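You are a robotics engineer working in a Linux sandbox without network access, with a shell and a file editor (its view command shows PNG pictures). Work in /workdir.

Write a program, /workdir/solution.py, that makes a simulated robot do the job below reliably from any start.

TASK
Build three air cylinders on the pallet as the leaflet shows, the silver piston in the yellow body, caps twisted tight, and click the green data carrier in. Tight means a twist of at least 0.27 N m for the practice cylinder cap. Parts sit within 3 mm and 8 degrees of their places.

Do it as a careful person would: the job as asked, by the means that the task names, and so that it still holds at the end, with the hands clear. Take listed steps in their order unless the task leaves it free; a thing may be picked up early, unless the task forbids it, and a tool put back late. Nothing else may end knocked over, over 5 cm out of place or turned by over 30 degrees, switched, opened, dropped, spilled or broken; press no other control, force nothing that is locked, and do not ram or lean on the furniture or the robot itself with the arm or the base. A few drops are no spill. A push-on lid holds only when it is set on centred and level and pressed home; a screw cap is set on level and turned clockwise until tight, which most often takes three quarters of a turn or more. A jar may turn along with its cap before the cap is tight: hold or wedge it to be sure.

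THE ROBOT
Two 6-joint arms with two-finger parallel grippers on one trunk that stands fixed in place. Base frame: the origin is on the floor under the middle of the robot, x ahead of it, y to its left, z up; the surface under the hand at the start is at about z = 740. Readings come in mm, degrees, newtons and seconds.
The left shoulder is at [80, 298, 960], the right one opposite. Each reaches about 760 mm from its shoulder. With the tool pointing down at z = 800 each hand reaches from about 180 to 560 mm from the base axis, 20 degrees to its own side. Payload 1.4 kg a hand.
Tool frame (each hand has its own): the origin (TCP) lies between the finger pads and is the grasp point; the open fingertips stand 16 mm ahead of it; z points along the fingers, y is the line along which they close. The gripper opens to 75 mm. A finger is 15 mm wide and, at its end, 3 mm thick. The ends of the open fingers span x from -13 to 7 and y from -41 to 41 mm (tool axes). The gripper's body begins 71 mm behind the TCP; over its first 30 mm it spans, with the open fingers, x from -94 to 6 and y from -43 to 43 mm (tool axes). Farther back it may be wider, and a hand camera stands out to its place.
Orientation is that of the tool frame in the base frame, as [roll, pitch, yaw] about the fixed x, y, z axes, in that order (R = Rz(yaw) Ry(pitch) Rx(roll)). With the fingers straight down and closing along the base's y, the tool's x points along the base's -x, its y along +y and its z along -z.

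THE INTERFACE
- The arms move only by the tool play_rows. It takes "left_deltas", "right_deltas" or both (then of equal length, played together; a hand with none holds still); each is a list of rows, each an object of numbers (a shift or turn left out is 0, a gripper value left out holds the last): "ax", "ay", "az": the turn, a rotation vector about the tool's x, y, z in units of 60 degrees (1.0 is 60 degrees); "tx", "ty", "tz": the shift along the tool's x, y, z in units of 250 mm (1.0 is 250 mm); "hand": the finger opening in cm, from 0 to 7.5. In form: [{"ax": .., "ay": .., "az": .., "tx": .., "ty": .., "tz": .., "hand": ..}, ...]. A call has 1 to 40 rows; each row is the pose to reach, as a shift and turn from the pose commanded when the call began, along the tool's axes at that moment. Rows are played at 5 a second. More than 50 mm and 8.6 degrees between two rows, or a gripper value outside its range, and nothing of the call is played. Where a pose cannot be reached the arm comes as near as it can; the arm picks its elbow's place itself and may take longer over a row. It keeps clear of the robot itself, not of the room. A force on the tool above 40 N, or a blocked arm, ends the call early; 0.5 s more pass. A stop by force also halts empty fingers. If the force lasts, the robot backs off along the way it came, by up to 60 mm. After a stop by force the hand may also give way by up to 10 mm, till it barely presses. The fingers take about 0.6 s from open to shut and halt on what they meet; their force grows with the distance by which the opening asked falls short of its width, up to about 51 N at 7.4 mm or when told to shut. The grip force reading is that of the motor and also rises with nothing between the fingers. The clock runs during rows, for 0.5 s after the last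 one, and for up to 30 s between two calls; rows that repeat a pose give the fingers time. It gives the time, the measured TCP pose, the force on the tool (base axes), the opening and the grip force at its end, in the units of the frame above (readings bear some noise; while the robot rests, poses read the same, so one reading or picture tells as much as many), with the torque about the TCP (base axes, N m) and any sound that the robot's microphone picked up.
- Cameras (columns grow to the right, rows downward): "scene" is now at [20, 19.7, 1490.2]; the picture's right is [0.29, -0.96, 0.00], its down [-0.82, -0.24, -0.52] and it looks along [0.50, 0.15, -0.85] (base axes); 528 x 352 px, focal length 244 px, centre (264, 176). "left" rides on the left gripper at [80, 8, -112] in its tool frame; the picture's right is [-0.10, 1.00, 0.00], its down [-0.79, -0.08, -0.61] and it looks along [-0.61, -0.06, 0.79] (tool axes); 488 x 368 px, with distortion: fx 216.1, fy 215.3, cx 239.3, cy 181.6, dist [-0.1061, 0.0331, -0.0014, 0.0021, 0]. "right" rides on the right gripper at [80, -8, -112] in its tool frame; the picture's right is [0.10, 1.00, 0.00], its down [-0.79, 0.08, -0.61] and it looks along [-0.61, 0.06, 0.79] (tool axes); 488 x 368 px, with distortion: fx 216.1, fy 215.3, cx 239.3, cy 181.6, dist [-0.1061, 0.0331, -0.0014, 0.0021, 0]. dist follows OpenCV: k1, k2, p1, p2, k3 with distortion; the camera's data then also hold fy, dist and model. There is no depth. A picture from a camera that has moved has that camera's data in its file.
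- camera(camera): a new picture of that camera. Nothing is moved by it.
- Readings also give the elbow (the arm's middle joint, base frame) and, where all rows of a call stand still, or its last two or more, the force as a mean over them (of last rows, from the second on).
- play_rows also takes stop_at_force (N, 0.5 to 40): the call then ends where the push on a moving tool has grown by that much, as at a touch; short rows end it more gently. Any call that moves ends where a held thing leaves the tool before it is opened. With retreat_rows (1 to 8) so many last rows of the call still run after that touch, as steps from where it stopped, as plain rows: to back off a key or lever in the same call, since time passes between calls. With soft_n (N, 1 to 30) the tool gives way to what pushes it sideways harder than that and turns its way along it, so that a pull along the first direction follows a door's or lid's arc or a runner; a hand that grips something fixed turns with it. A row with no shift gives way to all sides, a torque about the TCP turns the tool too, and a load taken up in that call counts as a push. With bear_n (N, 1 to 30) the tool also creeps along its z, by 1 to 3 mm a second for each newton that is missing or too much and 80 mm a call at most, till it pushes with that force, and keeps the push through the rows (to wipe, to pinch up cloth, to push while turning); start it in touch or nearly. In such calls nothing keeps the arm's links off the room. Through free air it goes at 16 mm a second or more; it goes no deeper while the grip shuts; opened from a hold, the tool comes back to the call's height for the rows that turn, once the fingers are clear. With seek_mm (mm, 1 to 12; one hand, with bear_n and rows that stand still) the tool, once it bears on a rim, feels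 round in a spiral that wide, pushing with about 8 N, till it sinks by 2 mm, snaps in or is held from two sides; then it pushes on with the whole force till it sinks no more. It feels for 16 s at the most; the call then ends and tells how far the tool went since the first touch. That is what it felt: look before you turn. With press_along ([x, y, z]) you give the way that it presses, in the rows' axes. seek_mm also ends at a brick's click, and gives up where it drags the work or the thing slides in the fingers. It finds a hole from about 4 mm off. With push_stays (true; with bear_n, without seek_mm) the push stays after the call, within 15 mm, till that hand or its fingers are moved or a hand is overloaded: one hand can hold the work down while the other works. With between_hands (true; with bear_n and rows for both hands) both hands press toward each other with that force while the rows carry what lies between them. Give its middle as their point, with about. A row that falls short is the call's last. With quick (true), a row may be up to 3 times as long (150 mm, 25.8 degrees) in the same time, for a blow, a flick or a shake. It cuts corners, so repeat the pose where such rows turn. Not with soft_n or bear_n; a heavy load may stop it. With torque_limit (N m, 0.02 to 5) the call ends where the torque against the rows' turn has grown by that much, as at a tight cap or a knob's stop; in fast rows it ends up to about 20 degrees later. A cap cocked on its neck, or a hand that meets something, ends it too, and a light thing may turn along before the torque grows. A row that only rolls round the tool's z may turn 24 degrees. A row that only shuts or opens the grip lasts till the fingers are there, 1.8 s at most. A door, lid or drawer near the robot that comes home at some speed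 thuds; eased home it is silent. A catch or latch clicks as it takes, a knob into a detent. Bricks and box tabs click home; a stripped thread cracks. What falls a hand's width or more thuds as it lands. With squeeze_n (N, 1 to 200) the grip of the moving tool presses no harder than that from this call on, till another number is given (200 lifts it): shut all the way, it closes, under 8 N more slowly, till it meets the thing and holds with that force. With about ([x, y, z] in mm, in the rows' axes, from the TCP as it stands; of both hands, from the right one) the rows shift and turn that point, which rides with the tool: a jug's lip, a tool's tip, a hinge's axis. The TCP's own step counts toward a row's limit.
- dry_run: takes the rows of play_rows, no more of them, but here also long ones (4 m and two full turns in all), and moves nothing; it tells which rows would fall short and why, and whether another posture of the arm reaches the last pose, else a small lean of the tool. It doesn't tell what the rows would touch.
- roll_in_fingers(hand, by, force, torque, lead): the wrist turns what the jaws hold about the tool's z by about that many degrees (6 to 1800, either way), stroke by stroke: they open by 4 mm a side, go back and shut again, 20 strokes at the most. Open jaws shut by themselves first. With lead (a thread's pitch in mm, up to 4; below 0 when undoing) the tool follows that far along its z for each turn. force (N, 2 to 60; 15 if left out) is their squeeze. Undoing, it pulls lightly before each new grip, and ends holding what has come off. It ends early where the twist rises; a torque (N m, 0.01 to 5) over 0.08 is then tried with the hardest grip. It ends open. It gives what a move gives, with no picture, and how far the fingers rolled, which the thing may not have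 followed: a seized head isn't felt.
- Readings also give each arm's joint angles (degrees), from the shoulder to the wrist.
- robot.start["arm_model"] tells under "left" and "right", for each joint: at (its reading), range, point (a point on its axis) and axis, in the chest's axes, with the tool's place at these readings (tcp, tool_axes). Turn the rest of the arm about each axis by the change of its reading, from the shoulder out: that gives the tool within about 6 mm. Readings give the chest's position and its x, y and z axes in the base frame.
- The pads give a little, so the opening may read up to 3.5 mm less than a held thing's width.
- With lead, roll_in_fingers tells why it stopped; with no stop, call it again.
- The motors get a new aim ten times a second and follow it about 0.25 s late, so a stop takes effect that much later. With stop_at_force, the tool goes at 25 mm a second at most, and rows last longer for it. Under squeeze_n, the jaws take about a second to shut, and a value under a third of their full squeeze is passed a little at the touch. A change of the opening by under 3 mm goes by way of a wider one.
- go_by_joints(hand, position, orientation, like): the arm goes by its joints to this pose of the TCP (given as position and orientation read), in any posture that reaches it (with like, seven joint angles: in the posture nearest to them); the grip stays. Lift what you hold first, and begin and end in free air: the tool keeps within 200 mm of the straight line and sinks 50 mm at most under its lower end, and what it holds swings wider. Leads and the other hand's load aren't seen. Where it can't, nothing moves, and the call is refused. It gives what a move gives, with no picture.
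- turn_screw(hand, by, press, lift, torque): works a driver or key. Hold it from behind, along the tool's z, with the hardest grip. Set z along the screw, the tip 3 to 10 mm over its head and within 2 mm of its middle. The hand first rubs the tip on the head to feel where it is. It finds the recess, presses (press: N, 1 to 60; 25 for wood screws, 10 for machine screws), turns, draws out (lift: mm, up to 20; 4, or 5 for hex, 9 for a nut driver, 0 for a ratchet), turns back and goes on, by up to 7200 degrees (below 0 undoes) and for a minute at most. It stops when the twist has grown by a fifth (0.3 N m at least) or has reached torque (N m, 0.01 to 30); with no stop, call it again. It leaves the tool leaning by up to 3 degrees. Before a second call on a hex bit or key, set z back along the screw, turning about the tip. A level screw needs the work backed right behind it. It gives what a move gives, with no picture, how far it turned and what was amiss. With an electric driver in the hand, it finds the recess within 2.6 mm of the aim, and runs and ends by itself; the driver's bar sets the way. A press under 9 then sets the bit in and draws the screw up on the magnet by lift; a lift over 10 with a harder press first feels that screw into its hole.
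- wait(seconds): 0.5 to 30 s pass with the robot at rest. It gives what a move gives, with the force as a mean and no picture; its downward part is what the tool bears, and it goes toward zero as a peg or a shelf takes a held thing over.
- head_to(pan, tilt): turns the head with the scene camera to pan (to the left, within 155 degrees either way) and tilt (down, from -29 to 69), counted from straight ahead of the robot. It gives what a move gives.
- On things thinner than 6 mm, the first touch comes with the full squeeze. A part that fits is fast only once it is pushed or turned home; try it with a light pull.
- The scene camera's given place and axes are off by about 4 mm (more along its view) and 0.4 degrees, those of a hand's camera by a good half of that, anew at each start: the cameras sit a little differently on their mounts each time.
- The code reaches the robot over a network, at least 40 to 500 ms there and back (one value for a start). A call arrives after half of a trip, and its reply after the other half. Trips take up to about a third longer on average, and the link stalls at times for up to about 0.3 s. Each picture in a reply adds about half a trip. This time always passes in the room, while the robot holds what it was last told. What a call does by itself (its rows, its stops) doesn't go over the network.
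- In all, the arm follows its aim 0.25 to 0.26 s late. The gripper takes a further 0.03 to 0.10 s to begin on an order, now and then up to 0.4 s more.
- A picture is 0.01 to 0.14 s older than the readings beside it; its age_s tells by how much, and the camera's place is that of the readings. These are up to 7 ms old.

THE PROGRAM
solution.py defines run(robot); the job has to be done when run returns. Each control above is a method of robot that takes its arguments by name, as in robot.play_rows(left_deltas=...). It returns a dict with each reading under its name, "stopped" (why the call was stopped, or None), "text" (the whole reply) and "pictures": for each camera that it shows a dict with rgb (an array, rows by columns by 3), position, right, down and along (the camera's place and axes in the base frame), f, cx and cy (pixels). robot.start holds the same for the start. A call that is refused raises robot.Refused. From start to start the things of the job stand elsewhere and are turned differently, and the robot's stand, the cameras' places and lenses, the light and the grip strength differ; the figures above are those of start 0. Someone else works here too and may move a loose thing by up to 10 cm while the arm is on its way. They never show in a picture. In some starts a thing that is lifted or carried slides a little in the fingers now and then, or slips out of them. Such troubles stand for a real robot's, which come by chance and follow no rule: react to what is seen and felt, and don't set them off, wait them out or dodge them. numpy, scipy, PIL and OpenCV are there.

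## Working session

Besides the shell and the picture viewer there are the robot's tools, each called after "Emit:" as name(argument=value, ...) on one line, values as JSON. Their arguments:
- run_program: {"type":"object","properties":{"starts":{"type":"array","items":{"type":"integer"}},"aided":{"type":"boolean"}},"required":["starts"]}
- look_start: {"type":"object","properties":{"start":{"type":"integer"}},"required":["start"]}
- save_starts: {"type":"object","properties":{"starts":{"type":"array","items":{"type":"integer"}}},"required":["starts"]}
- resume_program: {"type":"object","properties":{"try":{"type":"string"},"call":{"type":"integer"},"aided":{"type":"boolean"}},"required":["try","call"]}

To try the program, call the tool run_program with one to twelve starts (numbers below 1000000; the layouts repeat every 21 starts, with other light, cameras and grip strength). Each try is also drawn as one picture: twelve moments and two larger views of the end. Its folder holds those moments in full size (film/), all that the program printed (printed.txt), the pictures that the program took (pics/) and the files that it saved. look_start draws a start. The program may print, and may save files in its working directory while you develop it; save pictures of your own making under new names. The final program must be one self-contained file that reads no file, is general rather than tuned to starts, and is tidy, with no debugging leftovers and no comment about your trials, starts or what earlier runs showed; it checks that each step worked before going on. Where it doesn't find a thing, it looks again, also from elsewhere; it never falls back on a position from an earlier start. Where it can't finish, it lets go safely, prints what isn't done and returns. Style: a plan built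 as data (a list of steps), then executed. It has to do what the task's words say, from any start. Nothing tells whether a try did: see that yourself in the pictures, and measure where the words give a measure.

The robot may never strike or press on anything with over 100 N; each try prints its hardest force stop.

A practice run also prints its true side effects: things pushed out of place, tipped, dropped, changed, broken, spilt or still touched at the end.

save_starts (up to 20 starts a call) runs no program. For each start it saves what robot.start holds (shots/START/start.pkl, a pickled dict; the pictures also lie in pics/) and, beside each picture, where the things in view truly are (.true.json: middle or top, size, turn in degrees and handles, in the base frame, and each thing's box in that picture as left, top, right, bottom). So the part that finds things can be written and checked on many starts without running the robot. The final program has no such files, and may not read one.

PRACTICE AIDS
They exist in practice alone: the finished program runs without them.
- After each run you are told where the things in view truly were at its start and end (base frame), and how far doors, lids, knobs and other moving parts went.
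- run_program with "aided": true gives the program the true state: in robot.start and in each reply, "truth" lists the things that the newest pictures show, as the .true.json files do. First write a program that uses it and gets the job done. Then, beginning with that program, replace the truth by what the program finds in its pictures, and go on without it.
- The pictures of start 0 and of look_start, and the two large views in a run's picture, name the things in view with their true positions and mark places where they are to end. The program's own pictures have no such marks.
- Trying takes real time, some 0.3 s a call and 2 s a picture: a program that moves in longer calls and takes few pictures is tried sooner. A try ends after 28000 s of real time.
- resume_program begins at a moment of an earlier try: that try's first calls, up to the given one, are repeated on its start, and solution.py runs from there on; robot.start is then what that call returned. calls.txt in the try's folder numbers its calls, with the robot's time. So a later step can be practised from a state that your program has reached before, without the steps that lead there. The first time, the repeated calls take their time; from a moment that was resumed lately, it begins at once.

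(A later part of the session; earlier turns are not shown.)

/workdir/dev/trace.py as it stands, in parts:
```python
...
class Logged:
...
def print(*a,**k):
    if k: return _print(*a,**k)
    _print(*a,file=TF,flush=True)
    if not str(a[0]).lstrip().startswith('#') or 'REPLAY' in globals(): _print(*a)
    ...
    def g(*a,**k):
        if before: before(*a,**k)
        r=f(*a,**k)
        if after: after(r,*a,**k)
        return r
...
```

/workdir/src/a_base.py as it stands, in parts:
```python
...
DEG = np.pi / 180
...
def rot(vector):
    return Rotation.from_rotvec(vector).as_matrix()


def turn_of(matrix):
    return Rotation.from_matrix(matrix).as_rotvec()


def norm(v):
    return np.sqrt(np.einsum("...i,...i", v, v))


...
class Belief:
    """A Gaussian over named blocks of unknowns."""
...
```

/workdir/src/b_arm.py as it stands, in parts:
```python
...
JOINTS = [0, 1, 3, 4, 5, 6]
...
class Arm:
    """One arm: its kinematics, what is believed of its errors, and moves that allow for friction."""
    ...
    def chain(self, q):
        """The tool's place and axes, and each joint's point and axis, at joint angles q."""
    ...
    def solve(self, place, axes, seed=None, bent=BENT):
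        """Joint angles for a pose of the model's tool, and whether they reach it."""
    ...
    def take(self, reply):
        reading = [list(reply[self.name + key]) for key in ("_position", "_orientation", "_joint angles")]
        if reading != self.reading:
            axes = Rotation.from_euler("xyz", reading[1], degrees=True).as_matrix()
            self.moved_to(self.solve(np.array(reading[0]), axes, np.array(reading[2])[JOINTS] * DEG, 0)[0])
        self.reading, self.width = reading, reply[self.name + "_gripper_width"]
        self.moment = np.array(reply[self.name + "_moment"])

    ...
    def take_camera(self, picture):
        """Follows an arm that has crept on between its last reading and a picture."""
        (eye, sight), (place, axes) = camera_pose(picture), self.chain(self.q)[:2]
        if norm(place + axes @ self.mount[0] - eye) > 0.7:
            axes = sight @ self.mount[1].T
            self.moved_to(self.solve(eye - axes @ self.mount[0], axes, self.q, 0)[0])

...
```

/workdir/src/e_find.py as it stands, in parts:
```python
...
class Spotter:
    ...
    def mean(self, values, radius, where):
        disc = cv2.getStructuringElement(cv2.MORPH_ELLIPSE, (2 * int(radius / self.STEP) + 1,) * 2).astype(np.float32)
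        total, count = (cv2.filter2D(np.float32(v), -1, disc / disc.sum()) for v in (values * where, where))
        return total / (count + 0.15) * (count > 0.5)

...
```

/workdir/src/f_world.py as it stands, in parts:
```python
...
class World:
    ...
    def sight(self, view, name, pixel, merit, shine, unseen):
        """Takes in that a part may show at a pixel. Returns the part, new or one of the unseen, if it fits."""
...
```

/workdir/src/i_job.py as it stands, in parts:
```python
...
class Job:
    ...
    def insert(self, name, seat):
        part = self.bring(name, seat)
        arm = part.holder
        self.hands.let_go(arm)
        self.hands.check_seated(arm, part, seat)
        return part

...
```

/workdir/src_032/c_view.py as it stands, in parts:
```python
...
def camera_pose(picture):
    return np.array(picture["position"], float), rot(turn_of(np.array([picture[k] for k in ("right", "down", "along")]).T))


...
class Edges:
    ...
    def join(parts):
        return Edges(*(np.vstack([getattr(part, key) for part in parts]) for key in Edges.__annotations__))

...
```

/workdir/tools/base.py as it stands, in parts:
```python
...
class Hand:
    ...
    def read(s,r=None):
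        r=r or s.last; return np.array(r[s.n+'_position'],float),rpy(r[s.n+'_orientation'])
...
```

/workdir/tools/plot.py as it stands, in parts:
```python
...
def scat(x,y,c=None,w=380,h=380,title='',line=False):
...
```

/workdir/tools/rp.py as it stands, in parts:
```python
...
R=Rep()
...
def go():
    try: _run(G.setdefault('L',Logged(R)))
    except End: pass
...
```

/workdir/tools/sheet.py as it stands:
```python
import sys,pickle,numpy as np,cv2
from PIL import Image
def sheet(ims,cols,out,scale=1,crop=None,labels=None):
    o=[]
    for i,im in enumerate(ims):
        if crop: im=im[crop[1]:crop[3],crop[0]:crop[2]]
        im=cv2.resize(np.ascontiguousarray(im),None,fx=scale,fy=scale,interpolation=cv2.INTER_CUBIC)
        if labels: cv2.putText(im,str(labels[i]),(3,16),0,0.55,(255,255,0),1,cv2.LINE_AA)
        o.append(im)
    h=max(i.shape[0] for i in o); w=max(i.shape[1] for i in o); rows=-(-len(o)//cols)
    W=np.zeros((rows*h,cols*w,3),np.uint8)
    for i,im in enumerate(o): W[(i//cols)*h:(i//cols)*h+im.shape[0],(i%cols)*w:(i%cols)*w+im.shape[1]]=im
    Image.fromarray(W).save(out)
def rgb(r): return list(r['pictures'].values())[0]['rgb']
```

```bash
cd /workdir; cat > tmp/h13.py <<'E'
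A,B=eval(os.environ['AT'])
_call=Arm.call
def call(a,c,**k):
    q0=a.q; r=_call(a,c,**k)
    if R.i>=A:
        np.set_printoptions(precision=1)
        rows=k.get(a.name+'_deltas',[])
        print(R.i,c[:2],len(rows),'t',r['time'],'q',a.q/DEG,'read',np.array(r[a.name+'_joint angles'])[JOINTS],'aim0',a.aim/DEG,r[a.name+'_contact_force'],file=sys.stderr)
    return r
Arm.call=call
R.stop=B
import io,contextlib
with contextlib.redirect_stdout(io.StringIO()): go()
E
AT=84,114 OPENBLAS_NUM_THREADS=1 python tools/rp.py 033_start80 tmp/h13.py 2>&1 | cut -c1-200; cat tools/drift.py
```

```text
84 pl 2 t 161.3 q [ 21.2  31.  116.7  13.3  95.2  15.2] read [ 21.2  31.1 116.6  13.4  95.3  15.3] aim0 [ 21.1  32.4 116.4  13.4  95.3  15.2] [-3.4, -1.1, 2.7]
85 pl 8 t 164.0 q [ 21.   22.  111.6  27.5  95.4  15.2] read [ 21.   22.  111.6  27.5  95.4  15.1] aim0 [ 21.1  32.4 116.4  13.4  95.3  15.2] [0.4, -0.4, -4.4]
87 pl 2 t 166.3 q [ 20.8  18.2 110.4  31.8  95.3  15. ] read [ 20.9  18.2 110.4  31.7  95.4  15.1] aim0 [ 21.   20.2 110.6  28.4  96.1  14.5] [-0.2, 0.3, -4.1]
88 pl 16 t 170.5 q [43.6 60.3 40.1 59.2 90.3  0.8] read [43.6 60.3 40.1 59.2 90.3  0.8] aim0 [ 20.8  16.6 109.7  32.8  96.2  14.4] [-12.8, -11.4, -2.2]
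89 go 0 t 171.7 q [43.7 60.2 40.1 59.3 90.1  0.6] read [43.6 60.3 39.9 59.4 90.1  0.6] aim0 [43.6 60.7 41.5 59.  89.1  0. ] [-11.4, -11.7, -1.5]
90 pl 2 t 173.2 q [43.5 63.8 39.1 57.6 90.2  0.8] read [43.5 64.  38.7 57.8 90.1  0.8] aim0 [43.6 60.7 41.5 59.  89.1  0. ] [-10.8, -9.9, -1.5]
92 pl 5 t 176.1 q [43.7 64.2 44.6 50.3 89.8  0.8] read [43.7 64.3 44.5 50.2 89.8  0.8] aim0 [43.4 63.3 42.6 54.6 89.   1.3] [-0.2, 0.2, 3.1]
94 pl 4 t 178.8 q [43.7 64.7 43.8 50.3 89.9  0.8] read [43.6 64.8 43.8 50.3 89.9  0.7] aim0 [43.3 61.9 47.5 48.1 88.8  1.3] [-3.1, -1.8, 2.5]
95 pl 5 t 180.8 q [43.7 65.4 43.9 51.  89.4  0.7] read [43.6 65.4 43.8 51.  89.4  0.7] aim0 [43.7 66.8 43.5 52.3 89.6  0.6] [-6.4, -6.3, 0.8]
96 pl 3 t 182.5 q [43.6 65.3 43.8 50.6 89.5  0.8] read [43.6 65.3 43.8 50.6 89.5  0.7] aim0 [43.7 67.  43.8 52.6 90.6  0.8] [1.0, 1.2, 0.6]
97 pl 3 t 184.2 q [43.6 65.2 44.1 50.2 89.6  0.7] read [43.6 65.3 43.8 50.4 89.6  0.7] aim0 [43.7 64.9 43.9 52.7 90.7  0.7] [7.2, 6.1, 0.0]
98 pl 3 t 185.8 q [43.6 65.1 44.3 50.8 89.5  0.7] read [43.6 65.3 44.  51.  89.4  0.7] aim0 [43.7 64.9 43.7 52.9 90.9  0.7] [-1.0, -1.5, -0.9]
99 pl 3 t 187.4 q [43.6 65.4 44.2 50.4 90.   0.8] read [43.6 65.3 44.4 50.3 89.9  0.7] aim0 [43.7 64.7 44.1 52.6 91.   0.7] [1.7, 1.8, -0.7]
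100 pl 3 t 189.2 q [43.6 65.2 44.8 50.1 89.6  0.7] read [43.6 65.3 44.6 50.2 89.6  0.7] aim0 [43.6 64.7 44.3 52.4 91.1  0.7] [-4.1, -4.5, -0.5]
101 pl 3 t 190.8 q [43.6 65.3 44.6 49.8 89.4  0.7] read [43.6 65.3 44.5 49.8 89.4  0.7] aim0 [43.7 64.9 44.2 52.5 89.9  0.7] [2.9, 3.6, -0.8]
102 pl 3 t 192.4 q [43.6 65.2 45.1 49.5 89.6  0.7] read [43.6 65.3 45.  49.5 89.6  0.7] aim0 [43.6 64.7 44.8 52.1 91.1  0.7] [7.8, 6.3, 0.1]
103 pl 3 t 194.2 q [43.7 65.4 44.9 49.8 89.5  0.7] read [43.7 65.4 45.1 49.7 89.5  0.7] aim0 [43.6 64.8 44.6 52.2 91.2  0.7] [-3.1, -3.7, 1.0]
104 pl 5 t 195.8 q [43.6 65.2 45.  49.6 89.7  0.8] read [43.6 65.3 44.9 49.7 89.6  0.7] aim0 [43.6 64.8 45.1 51.8 91.4  0.7] [-7.7, -7.3, 0.2]
105 pl 3 t 197.4 q [43.6 65.3 44.9 49.7 89.4  0.7] read [43.6 65.3 44.9 49.7 89.5  0.7] aim0 [43.7 66.5 44.9 51.9 91.4  0.7] [-5.4, -5.6, 0.3]
107 pl 4 t 200.2 q [43.6 65.4 43.5 50.7 90.   0.8] read [43.6 65.3 43.6 50.6 89.9  0.7] aim0 [43.7 64.8 45.  51.8 89.6  0.7] [2.0, 1.0, 1.4]
108 pl 3 t 201.8 q [43.6 65.2 42.8 52.  89.8  0.7] read [43.6 65.3 42.7 52.  89.8  0.7] aim0 [43.6 66.7 43.9 52.7 91.5  0.6] [-5.7, -4.5, 0.2]
109 pl 4 t 203.4 q [43.6 65.4 42.6 52.  89.8  0.7] read [43.6 65.4 42.6 51.9 89.8  0.7] aim0 [43.7 64.9 43.4 53.  89.9  0.7] [-10.4, -9.3, 0.5]
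110 pl 5 t 205.0 q [43.6 65.3 42.6 51.5 89.8  0.8] read [43.6 65.4 42.4 51.6 89.8  0.7] aim0 [43.6 67.2 42.8 53.4 91.6  0.7] [-5.2, -5.4, 1.5]
111 pl 5 t 206.8 q [43.6 65.8 42.7 51.7 89.8  0.8] read [43.6 65.9 42.5 51.8 89.8  0.7] aim0 [43.6 67.5 42.5 53.6 91.6  0.7] [-10.3, -10.1, -0.3]
import sys; sys.path.insert(0,'/workdir/tools')
from rep import *
from gather import entries,truth_pose
E=entries(sys.argv[1]+'/log.pkl'); st=next(E)[1]; B=Belief(); rb=Fake(st); arms={h:Arm(rb,B,h) for h in('left','right')}
for h,a in arms.items():
    v=View(st['pictures'][h],B,a); v.hidden*=0; F=Fingers(a); adopt(v,F,match(v,F))
things=None; k=0
for e in E:
    if e[0]=='j': a=arms[e[1]]; a.aim=e[2]; a.take(e[3]); continue
    if things is None:
        things=[]
        for t in e[3]:
            n=short(t['name'])
            if n in SHAPES and truth_pose(t):
                th=Thing(B,n,SHAPES[n]); th.put(*truth_pose(t),[.4,.4,.05,0,0,.4*DEG*isinstance(th.shape,Plate)]); th.t=t; things.append(th)
    if e[1]=='scene': continue
    a=arms[e[1]]; a.take_camera(e[2]); v=View(e[2],B,a); o=''; k+=1
    for th in things:
        if not isinstance(th.shape,Plate) or norm(v.relative(th)[0])>380: continue
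        f=match(v,th,things)
        if f and f.count>50:
            if f.quality>.45 and f.surprise<40: adopt(v,th,f)
            o+=' | %s q%.2f n%d s%.0f %s off %s'%(th.name[:4],f.quality,f.count,f.surprise,f.twist[:3].round(1),(th.pose()[0]-truth_pose(th.t)[0]).round(1))
    if k%int(sys.argv[2])==0: print(k,o)
print(B['left','mount'][:3],B['left','mount'][3:]/DEG)
```

```bash
cd /workdir; cat > tools/cmd.py <<'E'
"""commanded joints against readings, from logs alone"""
import sys,pickle,glob,os
exec(''.join(open('/workdir/src/%s.py'%f).read() for f in ('a_base','b_arm','c_view')))
class Fake:
    def __init__(s,st): s.start=st
def series(run):
    L=pickle.load(open(run+'/log.pkl','rb')); B=Belief(); arms={h:Arm(Fake(L[0][2]),B,h) for h in ('left','right')}
    cmd={h:a.chain(a.q)[:2] for h,a in arms.items()}; since={h:0 for h in arms}; out=[]; last={h:a.q for h,a in arms.items()}
    for i,(n,k,r) in enumerate(L[1:],1):
        if isinstance(r,tuple) or n not in('play_rows','go_by_joints'): continue
        h=k.get('hand') or ('left' if 'left_deltas' in k else 'right'); a=arms[h]; q0=a.q; a.take(r)
        if n=='go_by_joints': cmd[h]=np.array(k['position']),Rotation.from_euler('xyz',k['orientation'],degrees=True).as_matrix(); since[h]=0; rows=0
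        else:
            row=k[h+'_deltas'][-1]; p,R=cmd[h]; g=lambda *x:np.array([row.get(c,0) for c in x]); rows=len(k[h+'_deltas'])
            cmd[h]=p+R@g('tx','ty','tz')*250,R@rot(g('ax','ay','az')*60*DEG); since[h]+=1
        if r['stopped']: cmd[h]=a.chain(a.q)[:2]
        aim=a.solve(*cmd[h],a.q,0)[0]
        out.append((i,h=='left',rows,since[h],*a.q/DEG,*(a.q-q0)/DEG,*(aim-a.q)/DEG,*(aim-last[h])/DEG)); last[h]=aim
    return np.array(out)
if __name__=='__main__':
    D=[series(r) for p in sys.argv[1:] for r in sorted(glob.glob('/workdir/runs/%s*'%p))]
    pickle.dump(D,open('/workdir/tmp/cmd.pkl','wb'))
E
OPENBLAS_NUM_THREADS=1 python tools/cmd.py 033 && cat > tmp/c2.py <<'E'
import pickle,numpy as np
import matplotlib; matplotlib.use('Agg'); import matplotlib.pyplot as plt
D=np.vstack(pickle.load(open('/workdir/tmp/cmd.pkl','rb')))
f,ax=plt.subplots(2,3,figsize=(15,9))
for c,j in enumerate((1,2,3)):
    for s,col in((1,'r'),(-1,'b')):
        m=(D[:,2]>0)&(D[:,10+j]*s>1.0)
        ax[0,c].plot(D[m,6],D[m,16+j],col+'.',ms=3); ax[1,c].plot(D[m,3],D[m,16+j],col+'.',ms=3)
    ax[0,c].set_title('joint %d aim-q vs elbow'%j); ax[0,c].grid(); ax[1,c].grid()
plt.savefig('/workdir/tmp/c2.png',dpi=80)
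E
python tmp/c2.py || cat tools/plot.py
```

```text
import numpy as np,cv2
def scat(x,y,c=None,w=380,h=380,title='',line=False):
    x,y=np.array(x,float),np.array(y,float); im=np.full((h,w,3),255,np.uint8)
    x0,x1,y0,y1=x.min(),x.max()+1e-9,y.min(),y.max()+1e-9
    X=lambda v:int(35+(v-x0)/(x1-x0)*(w-45)); Y=lambda v:int(h-20-(v-y0)/(y1-y0)*(h-40))
    def ticks(a,b):
        s=10**np.floor(np.log10((b-a)/2)); s*=[1,2,5][int(np.searchsorted([7,14],(b-a)/s))]; return np.arange(np.ceil(a/s),b/s)*s
    for v in ticks(x0,x1): cv2.line(im,(X(v),0),(X(v),h-18),(220,)*3); cv2.putText(im,'%g'%round(v,4),(X(v)-8,h-4),0,.35,(0,0,0))
    for v in ticks(y0,y1): cv2.line(im,(30,Y(v)),(w,Y(v)),(220,)*3); cv2.putText(im,'%g'%round(v,4),(0,Y(v)+3),0,.35,(0,0,0))
    col=np.zeros((len(x),3),int) if c is None else cv2.applyColorMap(np.uint8((np.array(c)-np.min(c))/(np.ptp(c)+1e-9)*255)[:,None],cv2.COLORMAP_JET)[:,0,::-1]
    for i in range(len(x)):
        cv2.circle(im,(X(x[i]),Y(y[i])),2 if line else 3,tuple(int(v) for v in col[i]),-1)
        if line and i: cv2.line(im,(X(x[i]),Y(y[i])),(X(x[i-1]),Y(y[i-1])),(120,120,120))
    cv2.putText(im,title,(40,12),0,.45,(200,0,0)); return imTraceback (most recent call last):
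  File "/workdir/tmp/c2.py", line 2, in <module>
    import matplotlib; matplotlib.use('Agg'); import matplotlib.pyplot as plt
    ^^^^^^^^^^^^^^^^^
ModuleNotFoundError: No module named 'matplotlib'
```

```bash
cd /workdir; OPENBLAS_NUM_THREADS=1 python tools/cmd.py 033; cat > tmp/c2.py <<'E'
import pickle,numpy as np,sys,cv2
sys.path.insert(0,'/workdir/tools'); from plot import scat
D=np.vstack(pickle.load(open('/workdir/tmp/cmd.pkl','rb')))
rows=[]
for col,t in((6,'elbow'),(5,'shoulder')):
    r=[]
    for j in (1,2,3):
        m=(D[:,2]>0)&(abs(D[:,10+j])>1.0)
        r.append(scat(D[m,col],np.clip(D[m,16+j],-5,5),np.sign(D[m,10+j]),500,380,'j%d aim-q vs %s'%(j,t)))
    rows.append(np.hstack(r))
cv2.imwrite('/workdir/tmp/c2.png',np.vstack(rows)[...,::-1])
E
python tmp/c2.py
```

```text
(no output)
```

View /workdir/tmp/c2.png

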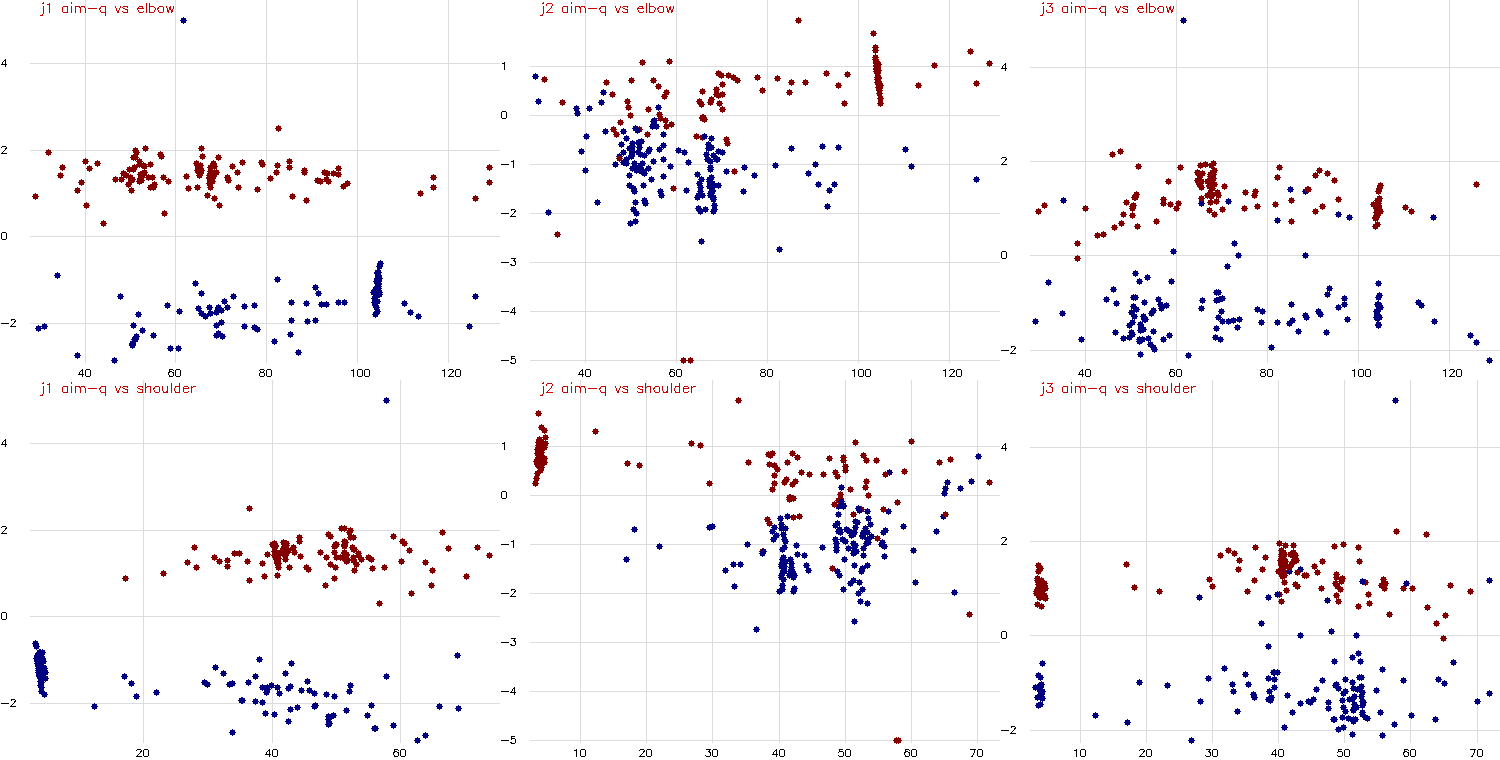

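```bash
cd /workdir; cat > tmp/c3.py <<'E'
import sys; sys.path.insert(0,'/workdir/tools'); from cmd import *
E
mv tools/cmd.py tools/cmds.py; cat > tmp/c3.py <<'E'
import sys; sys.path.insert(0,'/workdir/tools'); from cmds import *
np.set_printoptions(precision=2,suppress=True,linewidth=200)
D=series(glob.glob('/workdir/runs/'+sys.argv[1]+'*')[0])
for d in D:
    if int(sys.argv[2])<=d[0]<=int(sys.argv[3]): print(int(d[0]),'L' if d[1] else 'R',int(d[2]),'q',d[5:9].round(1),'dq',d[10:15],'aim-q',d[16:21])
E
OPENBLAS_NUM_THREADS=1 python tmp/c3.py 033_start80 85 115
```

```text
85 R 8 q [ 22.  111.6  27.5  95.4] dq [-0.21 -9.07 -5.12 14.12  0.12] aim-q [-0.01 -1.73 -1.04  0.95  0.76]
87 R 2 q [ 18.2 110.4  31.8  95.3] dq [-0.16 -3.77 -1.22  4.35 -0.06] aim-q [-0.04 -1.54 -0.7   1.03  0.88]
88 R 16 q [60.3 40.1 59.2 90.3] dq [ 22.84  42.12 -70.3   27.41  -5.  ] aim-q [ 0.06  1.74 -1.13  1.   -1.18]
89 R 0 q [60.2 40.1 59.3 90.1] dq [ 0.01 -0.12  0.05  0.07 -0.17] aim-q [ 0.05  1.86 -1.18  0.93 -1.01]
90 R 2 q [63.8 39.1 57.6 90.2] dq [-0.12  3.59 -1.06 -1.64  0.05] aim-q [-0.04  1.26 -0.74 -1.78 -1.15]
92 R 5 q [64.2 44.6 50.3 89.8] dq [ 0.17  0.46  5.52 -7.39 -0.36] aim-q [ 0.04  1.9   0.67 -0.93 -1.  ]
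94 R 4 q [64.7 43.8 50.3 89.9] dq [-0.05  0.5  -0.78  0.08  0.09] aim-q [-0.01  2.19 -0.44  1.48 -0.27]
95 R 5 q [65.4 43.9 51.  89.4] dq [-0.    0.62  0.05  0.62 -0.55] aim-q [ 0.04  1.72 -0.2   0.88  1.16]
96 R 3 q [65.3 43.8 50.6 89.5] dq [-0.04 -0.05 -0.11 -0.33  0.13] aim-q [ 0.08 -0.1  -0.04  1.06  1.14]
97 R 3 q [65.2 44.1 50.2 89.6] dq [-0.   -0.13  0.31 -0.38  0.1 ] aim-q [ 0.04 -0.02 -0.47  1.55  1.14]
98 R 3 q [65.1 44.3 50.8 89.5] dq [-0.03 -0.05  0.24  0.51 -0.12] aim-q [ 0.06 -0.11 -0.38  0.99  0.06]
99 R 3 q [65.4 44.2 50.4 90. ] dq [ 0.05  0.25 -0.09 -0.35  0.52] aim-q [-0.01 -0.4  -0.07  1.07  0.79]
100 R 3 q [65.2 44.8 50.1 89.6] dq [-0.04 -0.19  0.56 -0.28 -0.42] aim-q [ 0.08  0.03 -0.72  0.18  1.11]
101 R 3 q [65.3 44.6 49.8 89.4] dq [-0.    0.08 -0.2  -0.28 -0.2 ] aim-q [ 0.04 -0.23  0.04  1.23  0.14]
102 R 3 q [65.2 45.1 49.5 89.6] dq [ 0.01 -0.02  0.5  -0.38  0.2 ] aim-q [ 0.02 -0.14 -0.65  1.8   1.17]
103 R 4 q [65.4 44.9 49.8 89.5] dq [ 0.07  0.17 -0.14  0.37 -0.11] aim-q [-0.04  1.08 -0.02  1.3   0.06]
104 R 3 q [65.2 45.  49.6 89.7] dq [-0.03 -0.18  0.11 -0.22  0.23] aim-q [ 0.06  1.07 -0.26  0.13  1.12]
105 R 3 q [65.3 44.9 49.7 89.4] dq [-0.02  0.04 -0.13  0.08 -0.24] aim-q [ 0.05  0.81 -0.03 -0.18  0.19]
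107 R 4 q [65.4 43.5 50.7 90. ] dq [-0.    0.09 -1.45  0.96  0.54] aim-q [-0.03  1.04  0.26  1.4   0.86]
108 R 3 q [65.2 42.8 52.  89.8] dq [-0.03 -0.14 -0.68  1.32 -0.22] aim-q [ 0.07 -0.02  0.53  0.43  0.16]
109 R 3 q [65.4 42.6 52.  89.8] dq [ 0.01  0.17 -0.22  0.05  0.  ] aim-q [ 0.03  1.52  0.07  0.52 -0.06]
110 R 3 q [65.3 42.6 51.5 89.8] dq [ 0.05 -0.07  0.02 -0.54  0.03] aim-q [-0.02  1.87 -0.17  1.04 -0.08]
111 R 4 q [65.8 42.7 51.7 89.8] dq [-0.02  0.5   0.1   0.2  -0.02] aim-q [ 0.05  1.61 -0.25  0.92 -0.04]
113 R 4 q [67.3 40.9 52.5 89.7] dq [-0.11  1.5  -1.76  0.77 -0.04] aim-q [ 0.01  1.57  0.13  0.15 -0.12]
114 R 2 q [67.4 40.8 52.6 89.8] dq [ 0.04  0.07 -0.08  0.11  0.01] aim-q [-0.03  1.5   0.22  0.04 -0.14]
115 R 3 q [57.7 61.7 34.7 89.3] dq [ -0.21  -9.67  20.84 -17.87  -0.45] aim-q [  0.18  11.17 -20.62  17.91   0.32]
```

```bash
cd /workdir; cat > tmp/c4.py <<'E'
import sys; sys.path.insert(0,'/workdir/tools'); from cmds import *
np.set_printoptions(precision=2,suppress=True,linewidth=200)
L=pickle.load(open(glob.glob('/workdir/runs/'+sys.argv[1]+'*')[0]+'/log.pkl','rb')); B=Belief(); arms={h:Arm(Fake(L[0][2]),B,h) for h in ('left','right')}
for i,(n,k,r) in enumerate(L[1:],1):
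    if isinstance(r,tuple): continue
    if n in('play_rows','go_by_joints'):
        for a in arms.values(): a.take(r)
    if n=='camera' and k['camera']!='scene' and int(sys.argv[2])<=i<=int(sys.argv[3]):
        a=arms[k['camera']]; p=r['pictures'][a.name]; eye,sight=camera_pose(p); pl,ax=a.chain(a.q)[:2]; q=a.q; a.take_camera(p)
        print(i,a.name,'q2 %.0f'%(q[2]/DEG),'eye off',eye-pl-ax@a.mount[0],'turn',turn_of(sight@(ax@a.mount[1]).T)/DEG,'dq',(a.q-q)/DEG,[x for x in r if x not in('truth','pictures')],p.get('age_s'))
E
OPENBLAS_NUM_THREADS=1 python tmp/c4.py 033_start80 0 130; python - <<'E'
import pickle
L=pickle.load(open('/workdir/runs/033_start80/log.pkl','rb'))
for i in (110,111,113): print(L[i][1],L[i][2]['right_position'],L[i][2]['right_joint angles'],L[i][2]['time'])
E
```

```text
10 left q2 67 eye off [ 0.14  0.29 -0.06] turn [ 0.   -0.05 -0.09] dq [0. 0. 0. 0. 0. 0.] ['stopped', 'text', 'taken'] 0.132
14 left q2 70 eye off [0.15 0.06 0.45] turn [ 0.06 -0.02 -0.05] dq [0. 0. 0. 0. 0. 0.] ['stopped', 'text', 'taken'] 0.119
18 left q2 69 eye off [-0.21 -0.33  0.37] turn [-0.03 -0.03 -0.  ] dq [0. 0. 0. 0. 0. 0.] ['stopped', 'text', 'taken'] 0.115
22 left q2 68 eye off [-0.53  0.05 -1.6 ] turn [-0.06  0.04 -0.06] dq [ 0.05 -0.1   0.52 -0.43 -0.07 -0.03] ['stopped', 'text', 'taken'] 0.104
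26 left q2 54 eye off [-0.17  0.    0.11] turn [-0.01 -0.06 -0.05] dq [0. 0. 0. 0. 0. 0.] ['stopped', 'text', 'taken'] 0.11
30 left q2 56 eye off [-0.14 -0.09  2.26] turn [-0.02 -0.11  0.01] dq [ 0.01 -0.17 -0.25  0.3   0.01  0.02] ['stopped', 'text', 'taken'] 0.117
34 left q2 56 eye off [-0.25 -0.07  0.36] turn [-0.02  0.12 -0.04] dq [0. 0. 0. 0. 0. 0.] ['stopped', 'text', 'taken'] 0.111
38 left q2 57 eye off [0.35 0.41 0.31] turn [ 0.06 -0.02 -0.03] dq [0. 0. 0. 0. 0. 0.] ['stopped', 'text', 'taken'] 0.124
44 right q2 68 eye off [-0.98  0.46  0.39] turn [-0.06 -0.04  0.04] dq [-0.01 -0.33  0.43 -0.17  0.03 -0.05] ['stopped', 'text', 'taken'] 0.103
48 right q2 67 eye off [-0.45 -0.07  0.31] turn [-0.03 -0.01  0.06] dq [0. 0. 0. 0. 0. 0.] ['stopped', 'text', 'taken'] 0.114
52 right q2 69 eye off [ 0.29 -0.43  0.29] turn [ 0.07 -0.04  0.03] dq [0. 0. 0. 0. 0. 0.] ['stopped', 'text', 'taken'] 0.121
56 right q2 70 eye off [ 1.35 -0.42  0.22] turn [0.   0.02 0.09] dq [-0.12  0.23 -0.42  0.2   0.03 -0.21] ['stopped', 'text', 'taken'] 0.104
60 right q2 56 eye off [ 1.36 -0.23  0.13] turn [0.01 0.04 0.05] dq [-0.11  0.33 -0.62  0.31 -0.08 -0.14] ['stopped', 'text', 'taken'] 0.1
64 right q2 56 eye off [0.38 0.12 0.21] turn [-0.01  0.01  0.01] dq [0. 0. 0. 0. 0. 0.] ['stopped', 'text', 'taken'] 0.104
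68 right q2 55 eye off [ 0.3  -0.09  0.69] turn [-0.04  0.01  0.08] dq [ 0.02  0.1  -0.33  0.23  0.02 -0.07] ['stopped', 'text', 'taken'] 0.106
72 right q2 54 eye off [-0.63 -0.03  0.18] turn [-0.07  0.03  0.05] dq [0. 0. 0. 0. 0. 0.] ['stopped', 'text', 'taken'] 0.112
76 right q2 114 eye off [ 0.22 -0.38 -0.07] turn [ 0.04 -0.08  0.08] dq [0. 0. 0. 0. 0. 0.] ['stopped', 'text', 'taken'] 0.118
79 right q2 117 eye off [0.69 0.04 0.13] turn [ 0.03 -0.14 -0.01] dq [-0.03 -0.   -0.09 -0.05  0.01 -0.03] ['stopped', 'text', 'taken'] 0.125
83 right q2 117 eye off [ 0.29 -0.28  0.04] turn [-0.05 -0.    0.07] dq [0. 0. 0. 0. 0. 0.] ['stopped', 'text', 'taken'] 0.12
86 right q2 112 eye off [ 0.17 -0.25  0.73] turn [-0.04  0.06  0.06] dq [-0.03 -0.02 -0.14  0.22 -0.01 -0.09] ['stopped', 'text', 'taken'] 0.12
91 right q2 39 eye off [2.57 1.18 0.24] turn [ 0.3  -0.2   0.09] dq [-0.1   0.89 -1.9   0.65 -0.14 -0.15] ['stopped', 'text', 'taken'] 0.104
93 right q2 45 eye off [ 1.89  0.48 -0.05] turn [ 0.16 -0.07  0.1 ] dq [-0.09  0.53 -1.06  0.38 -0.13 -0.16] ['stopped', 'text', 'taken'] 0.11
106 right q2 45 eye off [1.34 0.41 0.2 ] turn [ 0.   -0.02 -0.02] dq [-0.07  0.5  -1.03  0.51 -0.   -0.05] ['stopped', 'text', 'taken'] 0.101
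112 right q2 43 eye off [ 1.39 -0.43 -0.32] turn [-0.23  0.31  0.09] dq [-0.13  0.85 -1.47  1.01 -0.11 -0.19] ['stopped', 'text', 'taken'] 0.109
116 right q2 62 eye off [1.58 0.25 0.05] turn [ 0.05 -0.04 -0.  ] dq [-0.1   0.31 -0.62  0.24 -0.05 -0.09] ['stopped', 'text', 'taken'] 0.115
120 right q2 59 eye off [ 1.42 -0.2   0.53] turn [-0.07  0.12  0.06] dq [-0.12  0.37 -0.78  0.55 -0.1  -0.15] ['stopped', 'text', 'taken'] 0.111
{'right_deltas': [{'tx': -0.14285772070089436, 'ty': 0.0026596062072452536, 'tz': -0.11480768464690169, 'ax': -0.0015368610323452702, 'ay': -0.12393342915283152, 'az': -0.0006140735318470503}, {'tx': 0.000491551898566045, 'ty': 0.00027771022705896594, 'tz': 0.006058102063098622, 'ax': 1.1931100869320968e-05, 'ay': 0.0005278164789916404, 'az': 1.338447691309631e-06}, {'tx': 0.000491551898566045, 'ty': 0.00027771022705896594, 'tz': 0.006058102063098622, 'ax': 1.1931100869320968e-05, 'ay': 0.0005278164789916404, 'az': 1.338447691309631e-06}]} [460.8, 83.9, 811.4] [43.6, 65.4, 0.0, 42.4, 51.6, 89.8, 0.7] 205.0
{'right_deltas': [{'tx': -0.14338381332906192, 'ty': 0.004376269946505215, 'tz': -0.12126524151934304, 'ax': -0.0014891947932357454, 'ay': -0.12463303569677261, 'az': -0.0006314645160182265}, {'tx': -0.06926990273508528, 'ty': 0.00307746323178694, 'tz': -0.054638226527574246, 'ax': -0.0006232195590488114, 'ay': -0.05958181698173702, 'az': -0.0003346886990398502}, {'tx': 0.006926124154908212, 'ty': 0.001773358095817263, 'tz': 0.007156272302458444, 'ax': 0.00024262425733203406, 'ay': 0.0054694032606491675, 'az': -3.786425431859338e-05}, {'tx': 0.006926124154908212, 'ty': 0.001773358095817263, 'tz': 0.007156272302458444, 'ax': 0.00024262425733203406, 'ay': 0.0054694032606491675, 'az': -3.786425431859338e-05}]} [459.0, 82.0, 806.1] [43.6, 65.9, 0.0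, 42.5, 51.8, 89.8, 0.7] 206.8
{'right_deltas': [{'tx': -0.012058079464435224, 'ty': -0.004567247622797035, 'tz': 0.011144982881525947, 'ax': -0.0014768880722610264, 'ay': -0.007451073379480334, 'az': -0.0010562133359036574}, {'tx': -0.006077055440537046, 'ty': -0.004676233942539492, 'tz': 0.01954804439701731, 'ax': -0.0014310626838402293, 'ay': -0.003017105050140128, 'az': -0.0010297530035026773}, {'tx': -5.7076018037271926e-05, 'ty': -0.004785497655433792, 'tz': 0.027923238628745937, 'ax': -0.001385232265304632, 'ay': 0.001416863205510918, 'az': -0.0010032890355322482}, {'tx': -5.7076018037271926e-05, 'ty': -0.004785497655433792, 'tz': 0.027923238628745937, 'ax': -0.001385232265304632, 'ay': 0.001416863205510918, 'az': -0.0010032890355322482}]} [460.2, 81.8, 800.6] [43.5, 67.5, 0.0, 40.6, 52.6, 89.8, 0.7] 209.4
```

```bash
cd /workdir; cat > tmp/c5.py <<'E'
import sys; sys.path.insert(0,'/workdir/tools'); from cmds import *
from plot import scat
np.set_printoptions(precision=2,suppress=True,linewidth=200)
rows=[]
for run in sorted(glob.glob('/workdir/runs/032*'))[:5]+sorted(glob.glob('/workdir/runs/033*')):
    L=pickle.load(open(run+'/log.pkl','rb')); B=Belief(); arms={h:Arm(Fake(L[0][2]),B,h) for h in ('left','right')}; R=[]
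    for i,(n,k,r) in enumerate(L[1:],1):
        if isinstance(r,tuple): continue
        if n in('play_rows','go_by_joints'): last=r
        if n=='camera' and k['camera']!='scene':
            h=k['camera']; a=arms[h]; p=r['pictures'][h]; eye,sight=camera_pose(p)
            pl=np.array(last[h+'_position']); ax=Rotation.from_euler('xyz',last[h+'_orientation'],degrees=True).as_matrix()
            nxt=L[i+1][2] if i+1<len(L) else None
            R.append((h=='left',*(eye-pl-ax@a.mount[0]),*turn_of(sight@(ax@a.mount[1]).T)/DEG,*pl,*last[h+'_joint angles'],i))
    R=np.array(R); rows.append(R)
    for s in (0,1):
        m=R[:,0]==s; print(run[-11:],s,m.sum(),'med',np.median(R[m,1:7],0),'mad',1.48*np.median(abs(R[m,1:7]-np.median(R[m,1:7],0)),0),'frac>0.7 %.2f'%(norm(R[m,1:4])>0.7).mean())
R=np.vstack(rows)
cv2.imwrite('/workdir/tmp/c2.png',np.vstack([np.hstack([scat(R[:,c],np.clip(R[:,1+j],-3,3),R[:,0],500,300,'off%d vs %s'%(j,t)) for j in range(3)]) for c,t in((7,'x'),(8,'y'),(13,'elbow'))])[...,::-1])
E
OPENBLAS_NUM_THREADS=1 python tmp/c5.py
```

```text
032_start69 0 94 med [ 1.08 -0.06 -0.07 -0.02 -0.03 -0.  ] mad [0.42 0.22 0.21 0.05 0.06 0.05] frac>0.7 0.79
032_start69 1 68 med [-0.31  0.18 -0.01 -0.09 -0.02  0.01] mad [0.32 0.25 0.15 0.05 0.05 0.04] frac>0.7 0.21
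032_start70 0 33 med [-0.53  0.71  0.   -0.06  0.05 -0.03] mad [0.54 0.48 0.61 0.06 0.03 0.03] frac>0.7 0.76
032_start70 1 99 med [ 0.26 -0.86 -0.05  0.03 -0.09  0.02] mad [0.37 0.51 0.41 0.06 0.06 0.03] frac>0.7 0.82
032_start72 0 41 med [ 0.04  0.56 -0.01  0.04 -0.03  0.01] mad [0.38 0.77 0.44 0.06 0.04 0.05] frac>0.7 0.66
032_start72 1 56 med [-0.18 -0.2   0.03  0.02 -0.03 -0.01] mad [0.29 0.25 0.29 0.06 0.07 0.04] frac>0.7 0.21
032_start73 0 50 med [-0.75  0.32  0.45 -0.01 -0.08 -0.01] mad [1.08 0.58 0.53 0.05 0.12 0.05] frac>0.7 0.78
032_start73 1 180 med [ 0.06 -0.09 -0.13 -0.05 -0.03  0.01] mad [0.4  0.25 0.24 0.05 0.07 0.04] frac>0.7 0.27
032_start74 0 37 med [ 1.72  0.79  0.24 -0.03 -0.11 -0.03] mad [0.61 0.75 0.33 0.05 0.06 0.05] frac>0.7 0.92
032_start74 1 162 med [-0.13 -0.07 -0.15 -0.05 -0.02 -0.04] mad [0.37 0.22 0.25 0.04 0.06 0.04] frac>0.7 0.19
033_start73 0 8 med [-0.29  0.11  0.01 -0.   -0.03 -0.01] mad [0.45 0.6  0.32 0.02 0.02 0.04] frac>0.7 0.88
033_start73 1 24 med [ 0.18 -0.07 -0.06 -0.05 -0.04 -0.  ] mad [0.4  0.2  0.2  0.07 0.08 0.02] frac>0.7 0.17
033_start77 0 8 med [ 0.2  -0.14 -0.22  0.03 -0.02  0.04] mad [0.36 0.53 0.67 0.09 0.04 0.02] frac>0.7 0.75
033_start77 1 18 med [ 0.11  0.37 -0.55  0.01 -0.01 -0.01] mad [0.19 0.33 0.18 0.03 0.04 0.03] frac>0.7 0.72
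033_start80 0 18 med [ 0.53 -0.08  0.2  -0.   -0.    0.06] mad [1.21 0.37 0.19 0.07 0.06 0.03] frac>0.7 0.67
033_start80 1 8 med [-0.16  0.03  0.33 -0.02 -0.03 -0.04] mad [0.29 0.16 0.25 0.03 0.04 0.02] frac>0.7 0.25
033_start81 0 79 med [ 0.12 -0.15 -0.14  0.01  0.03  0.02] mad [0.62 0.48 0.32 0.04 0.03 0.04] frac>0.7 0.58
033_start81 1 74 med [ 0.25  0.27  0.06 -0.01  0.07 -0.01] mad [0.31 0.27 0.23 0.04 0.04 0.04] frac>0.7 0.31
033_start82 0 8 med [-0.24 -0.04  0.17 -0.04 -0.02 -0.05] mad [0.28 0.97 0.56 0.03 0.04 0.03] frac>0.7 0.75
033_start82 1 21 med [ 0.23 -0.56  0.31 -0.02 -0.06  0.06] mad [0.28 0.55 0.23 0.03 0.07 0.05] frac>0.7 0.71
033_start83 0 15 med [-0.23 -0.14  0.2   0.06  0.03  0.02] mad [0.47 0.39 0.3  0.04 0.05 0.03] frac>0.7 0.20
033_start83 1 18 med [ 0.06 -0.09 -0.06  0.03 -0.01  0.03] mad [0.37 0.29 0.15 0.03 0.04 0.04] frac>0.7 0.17
```

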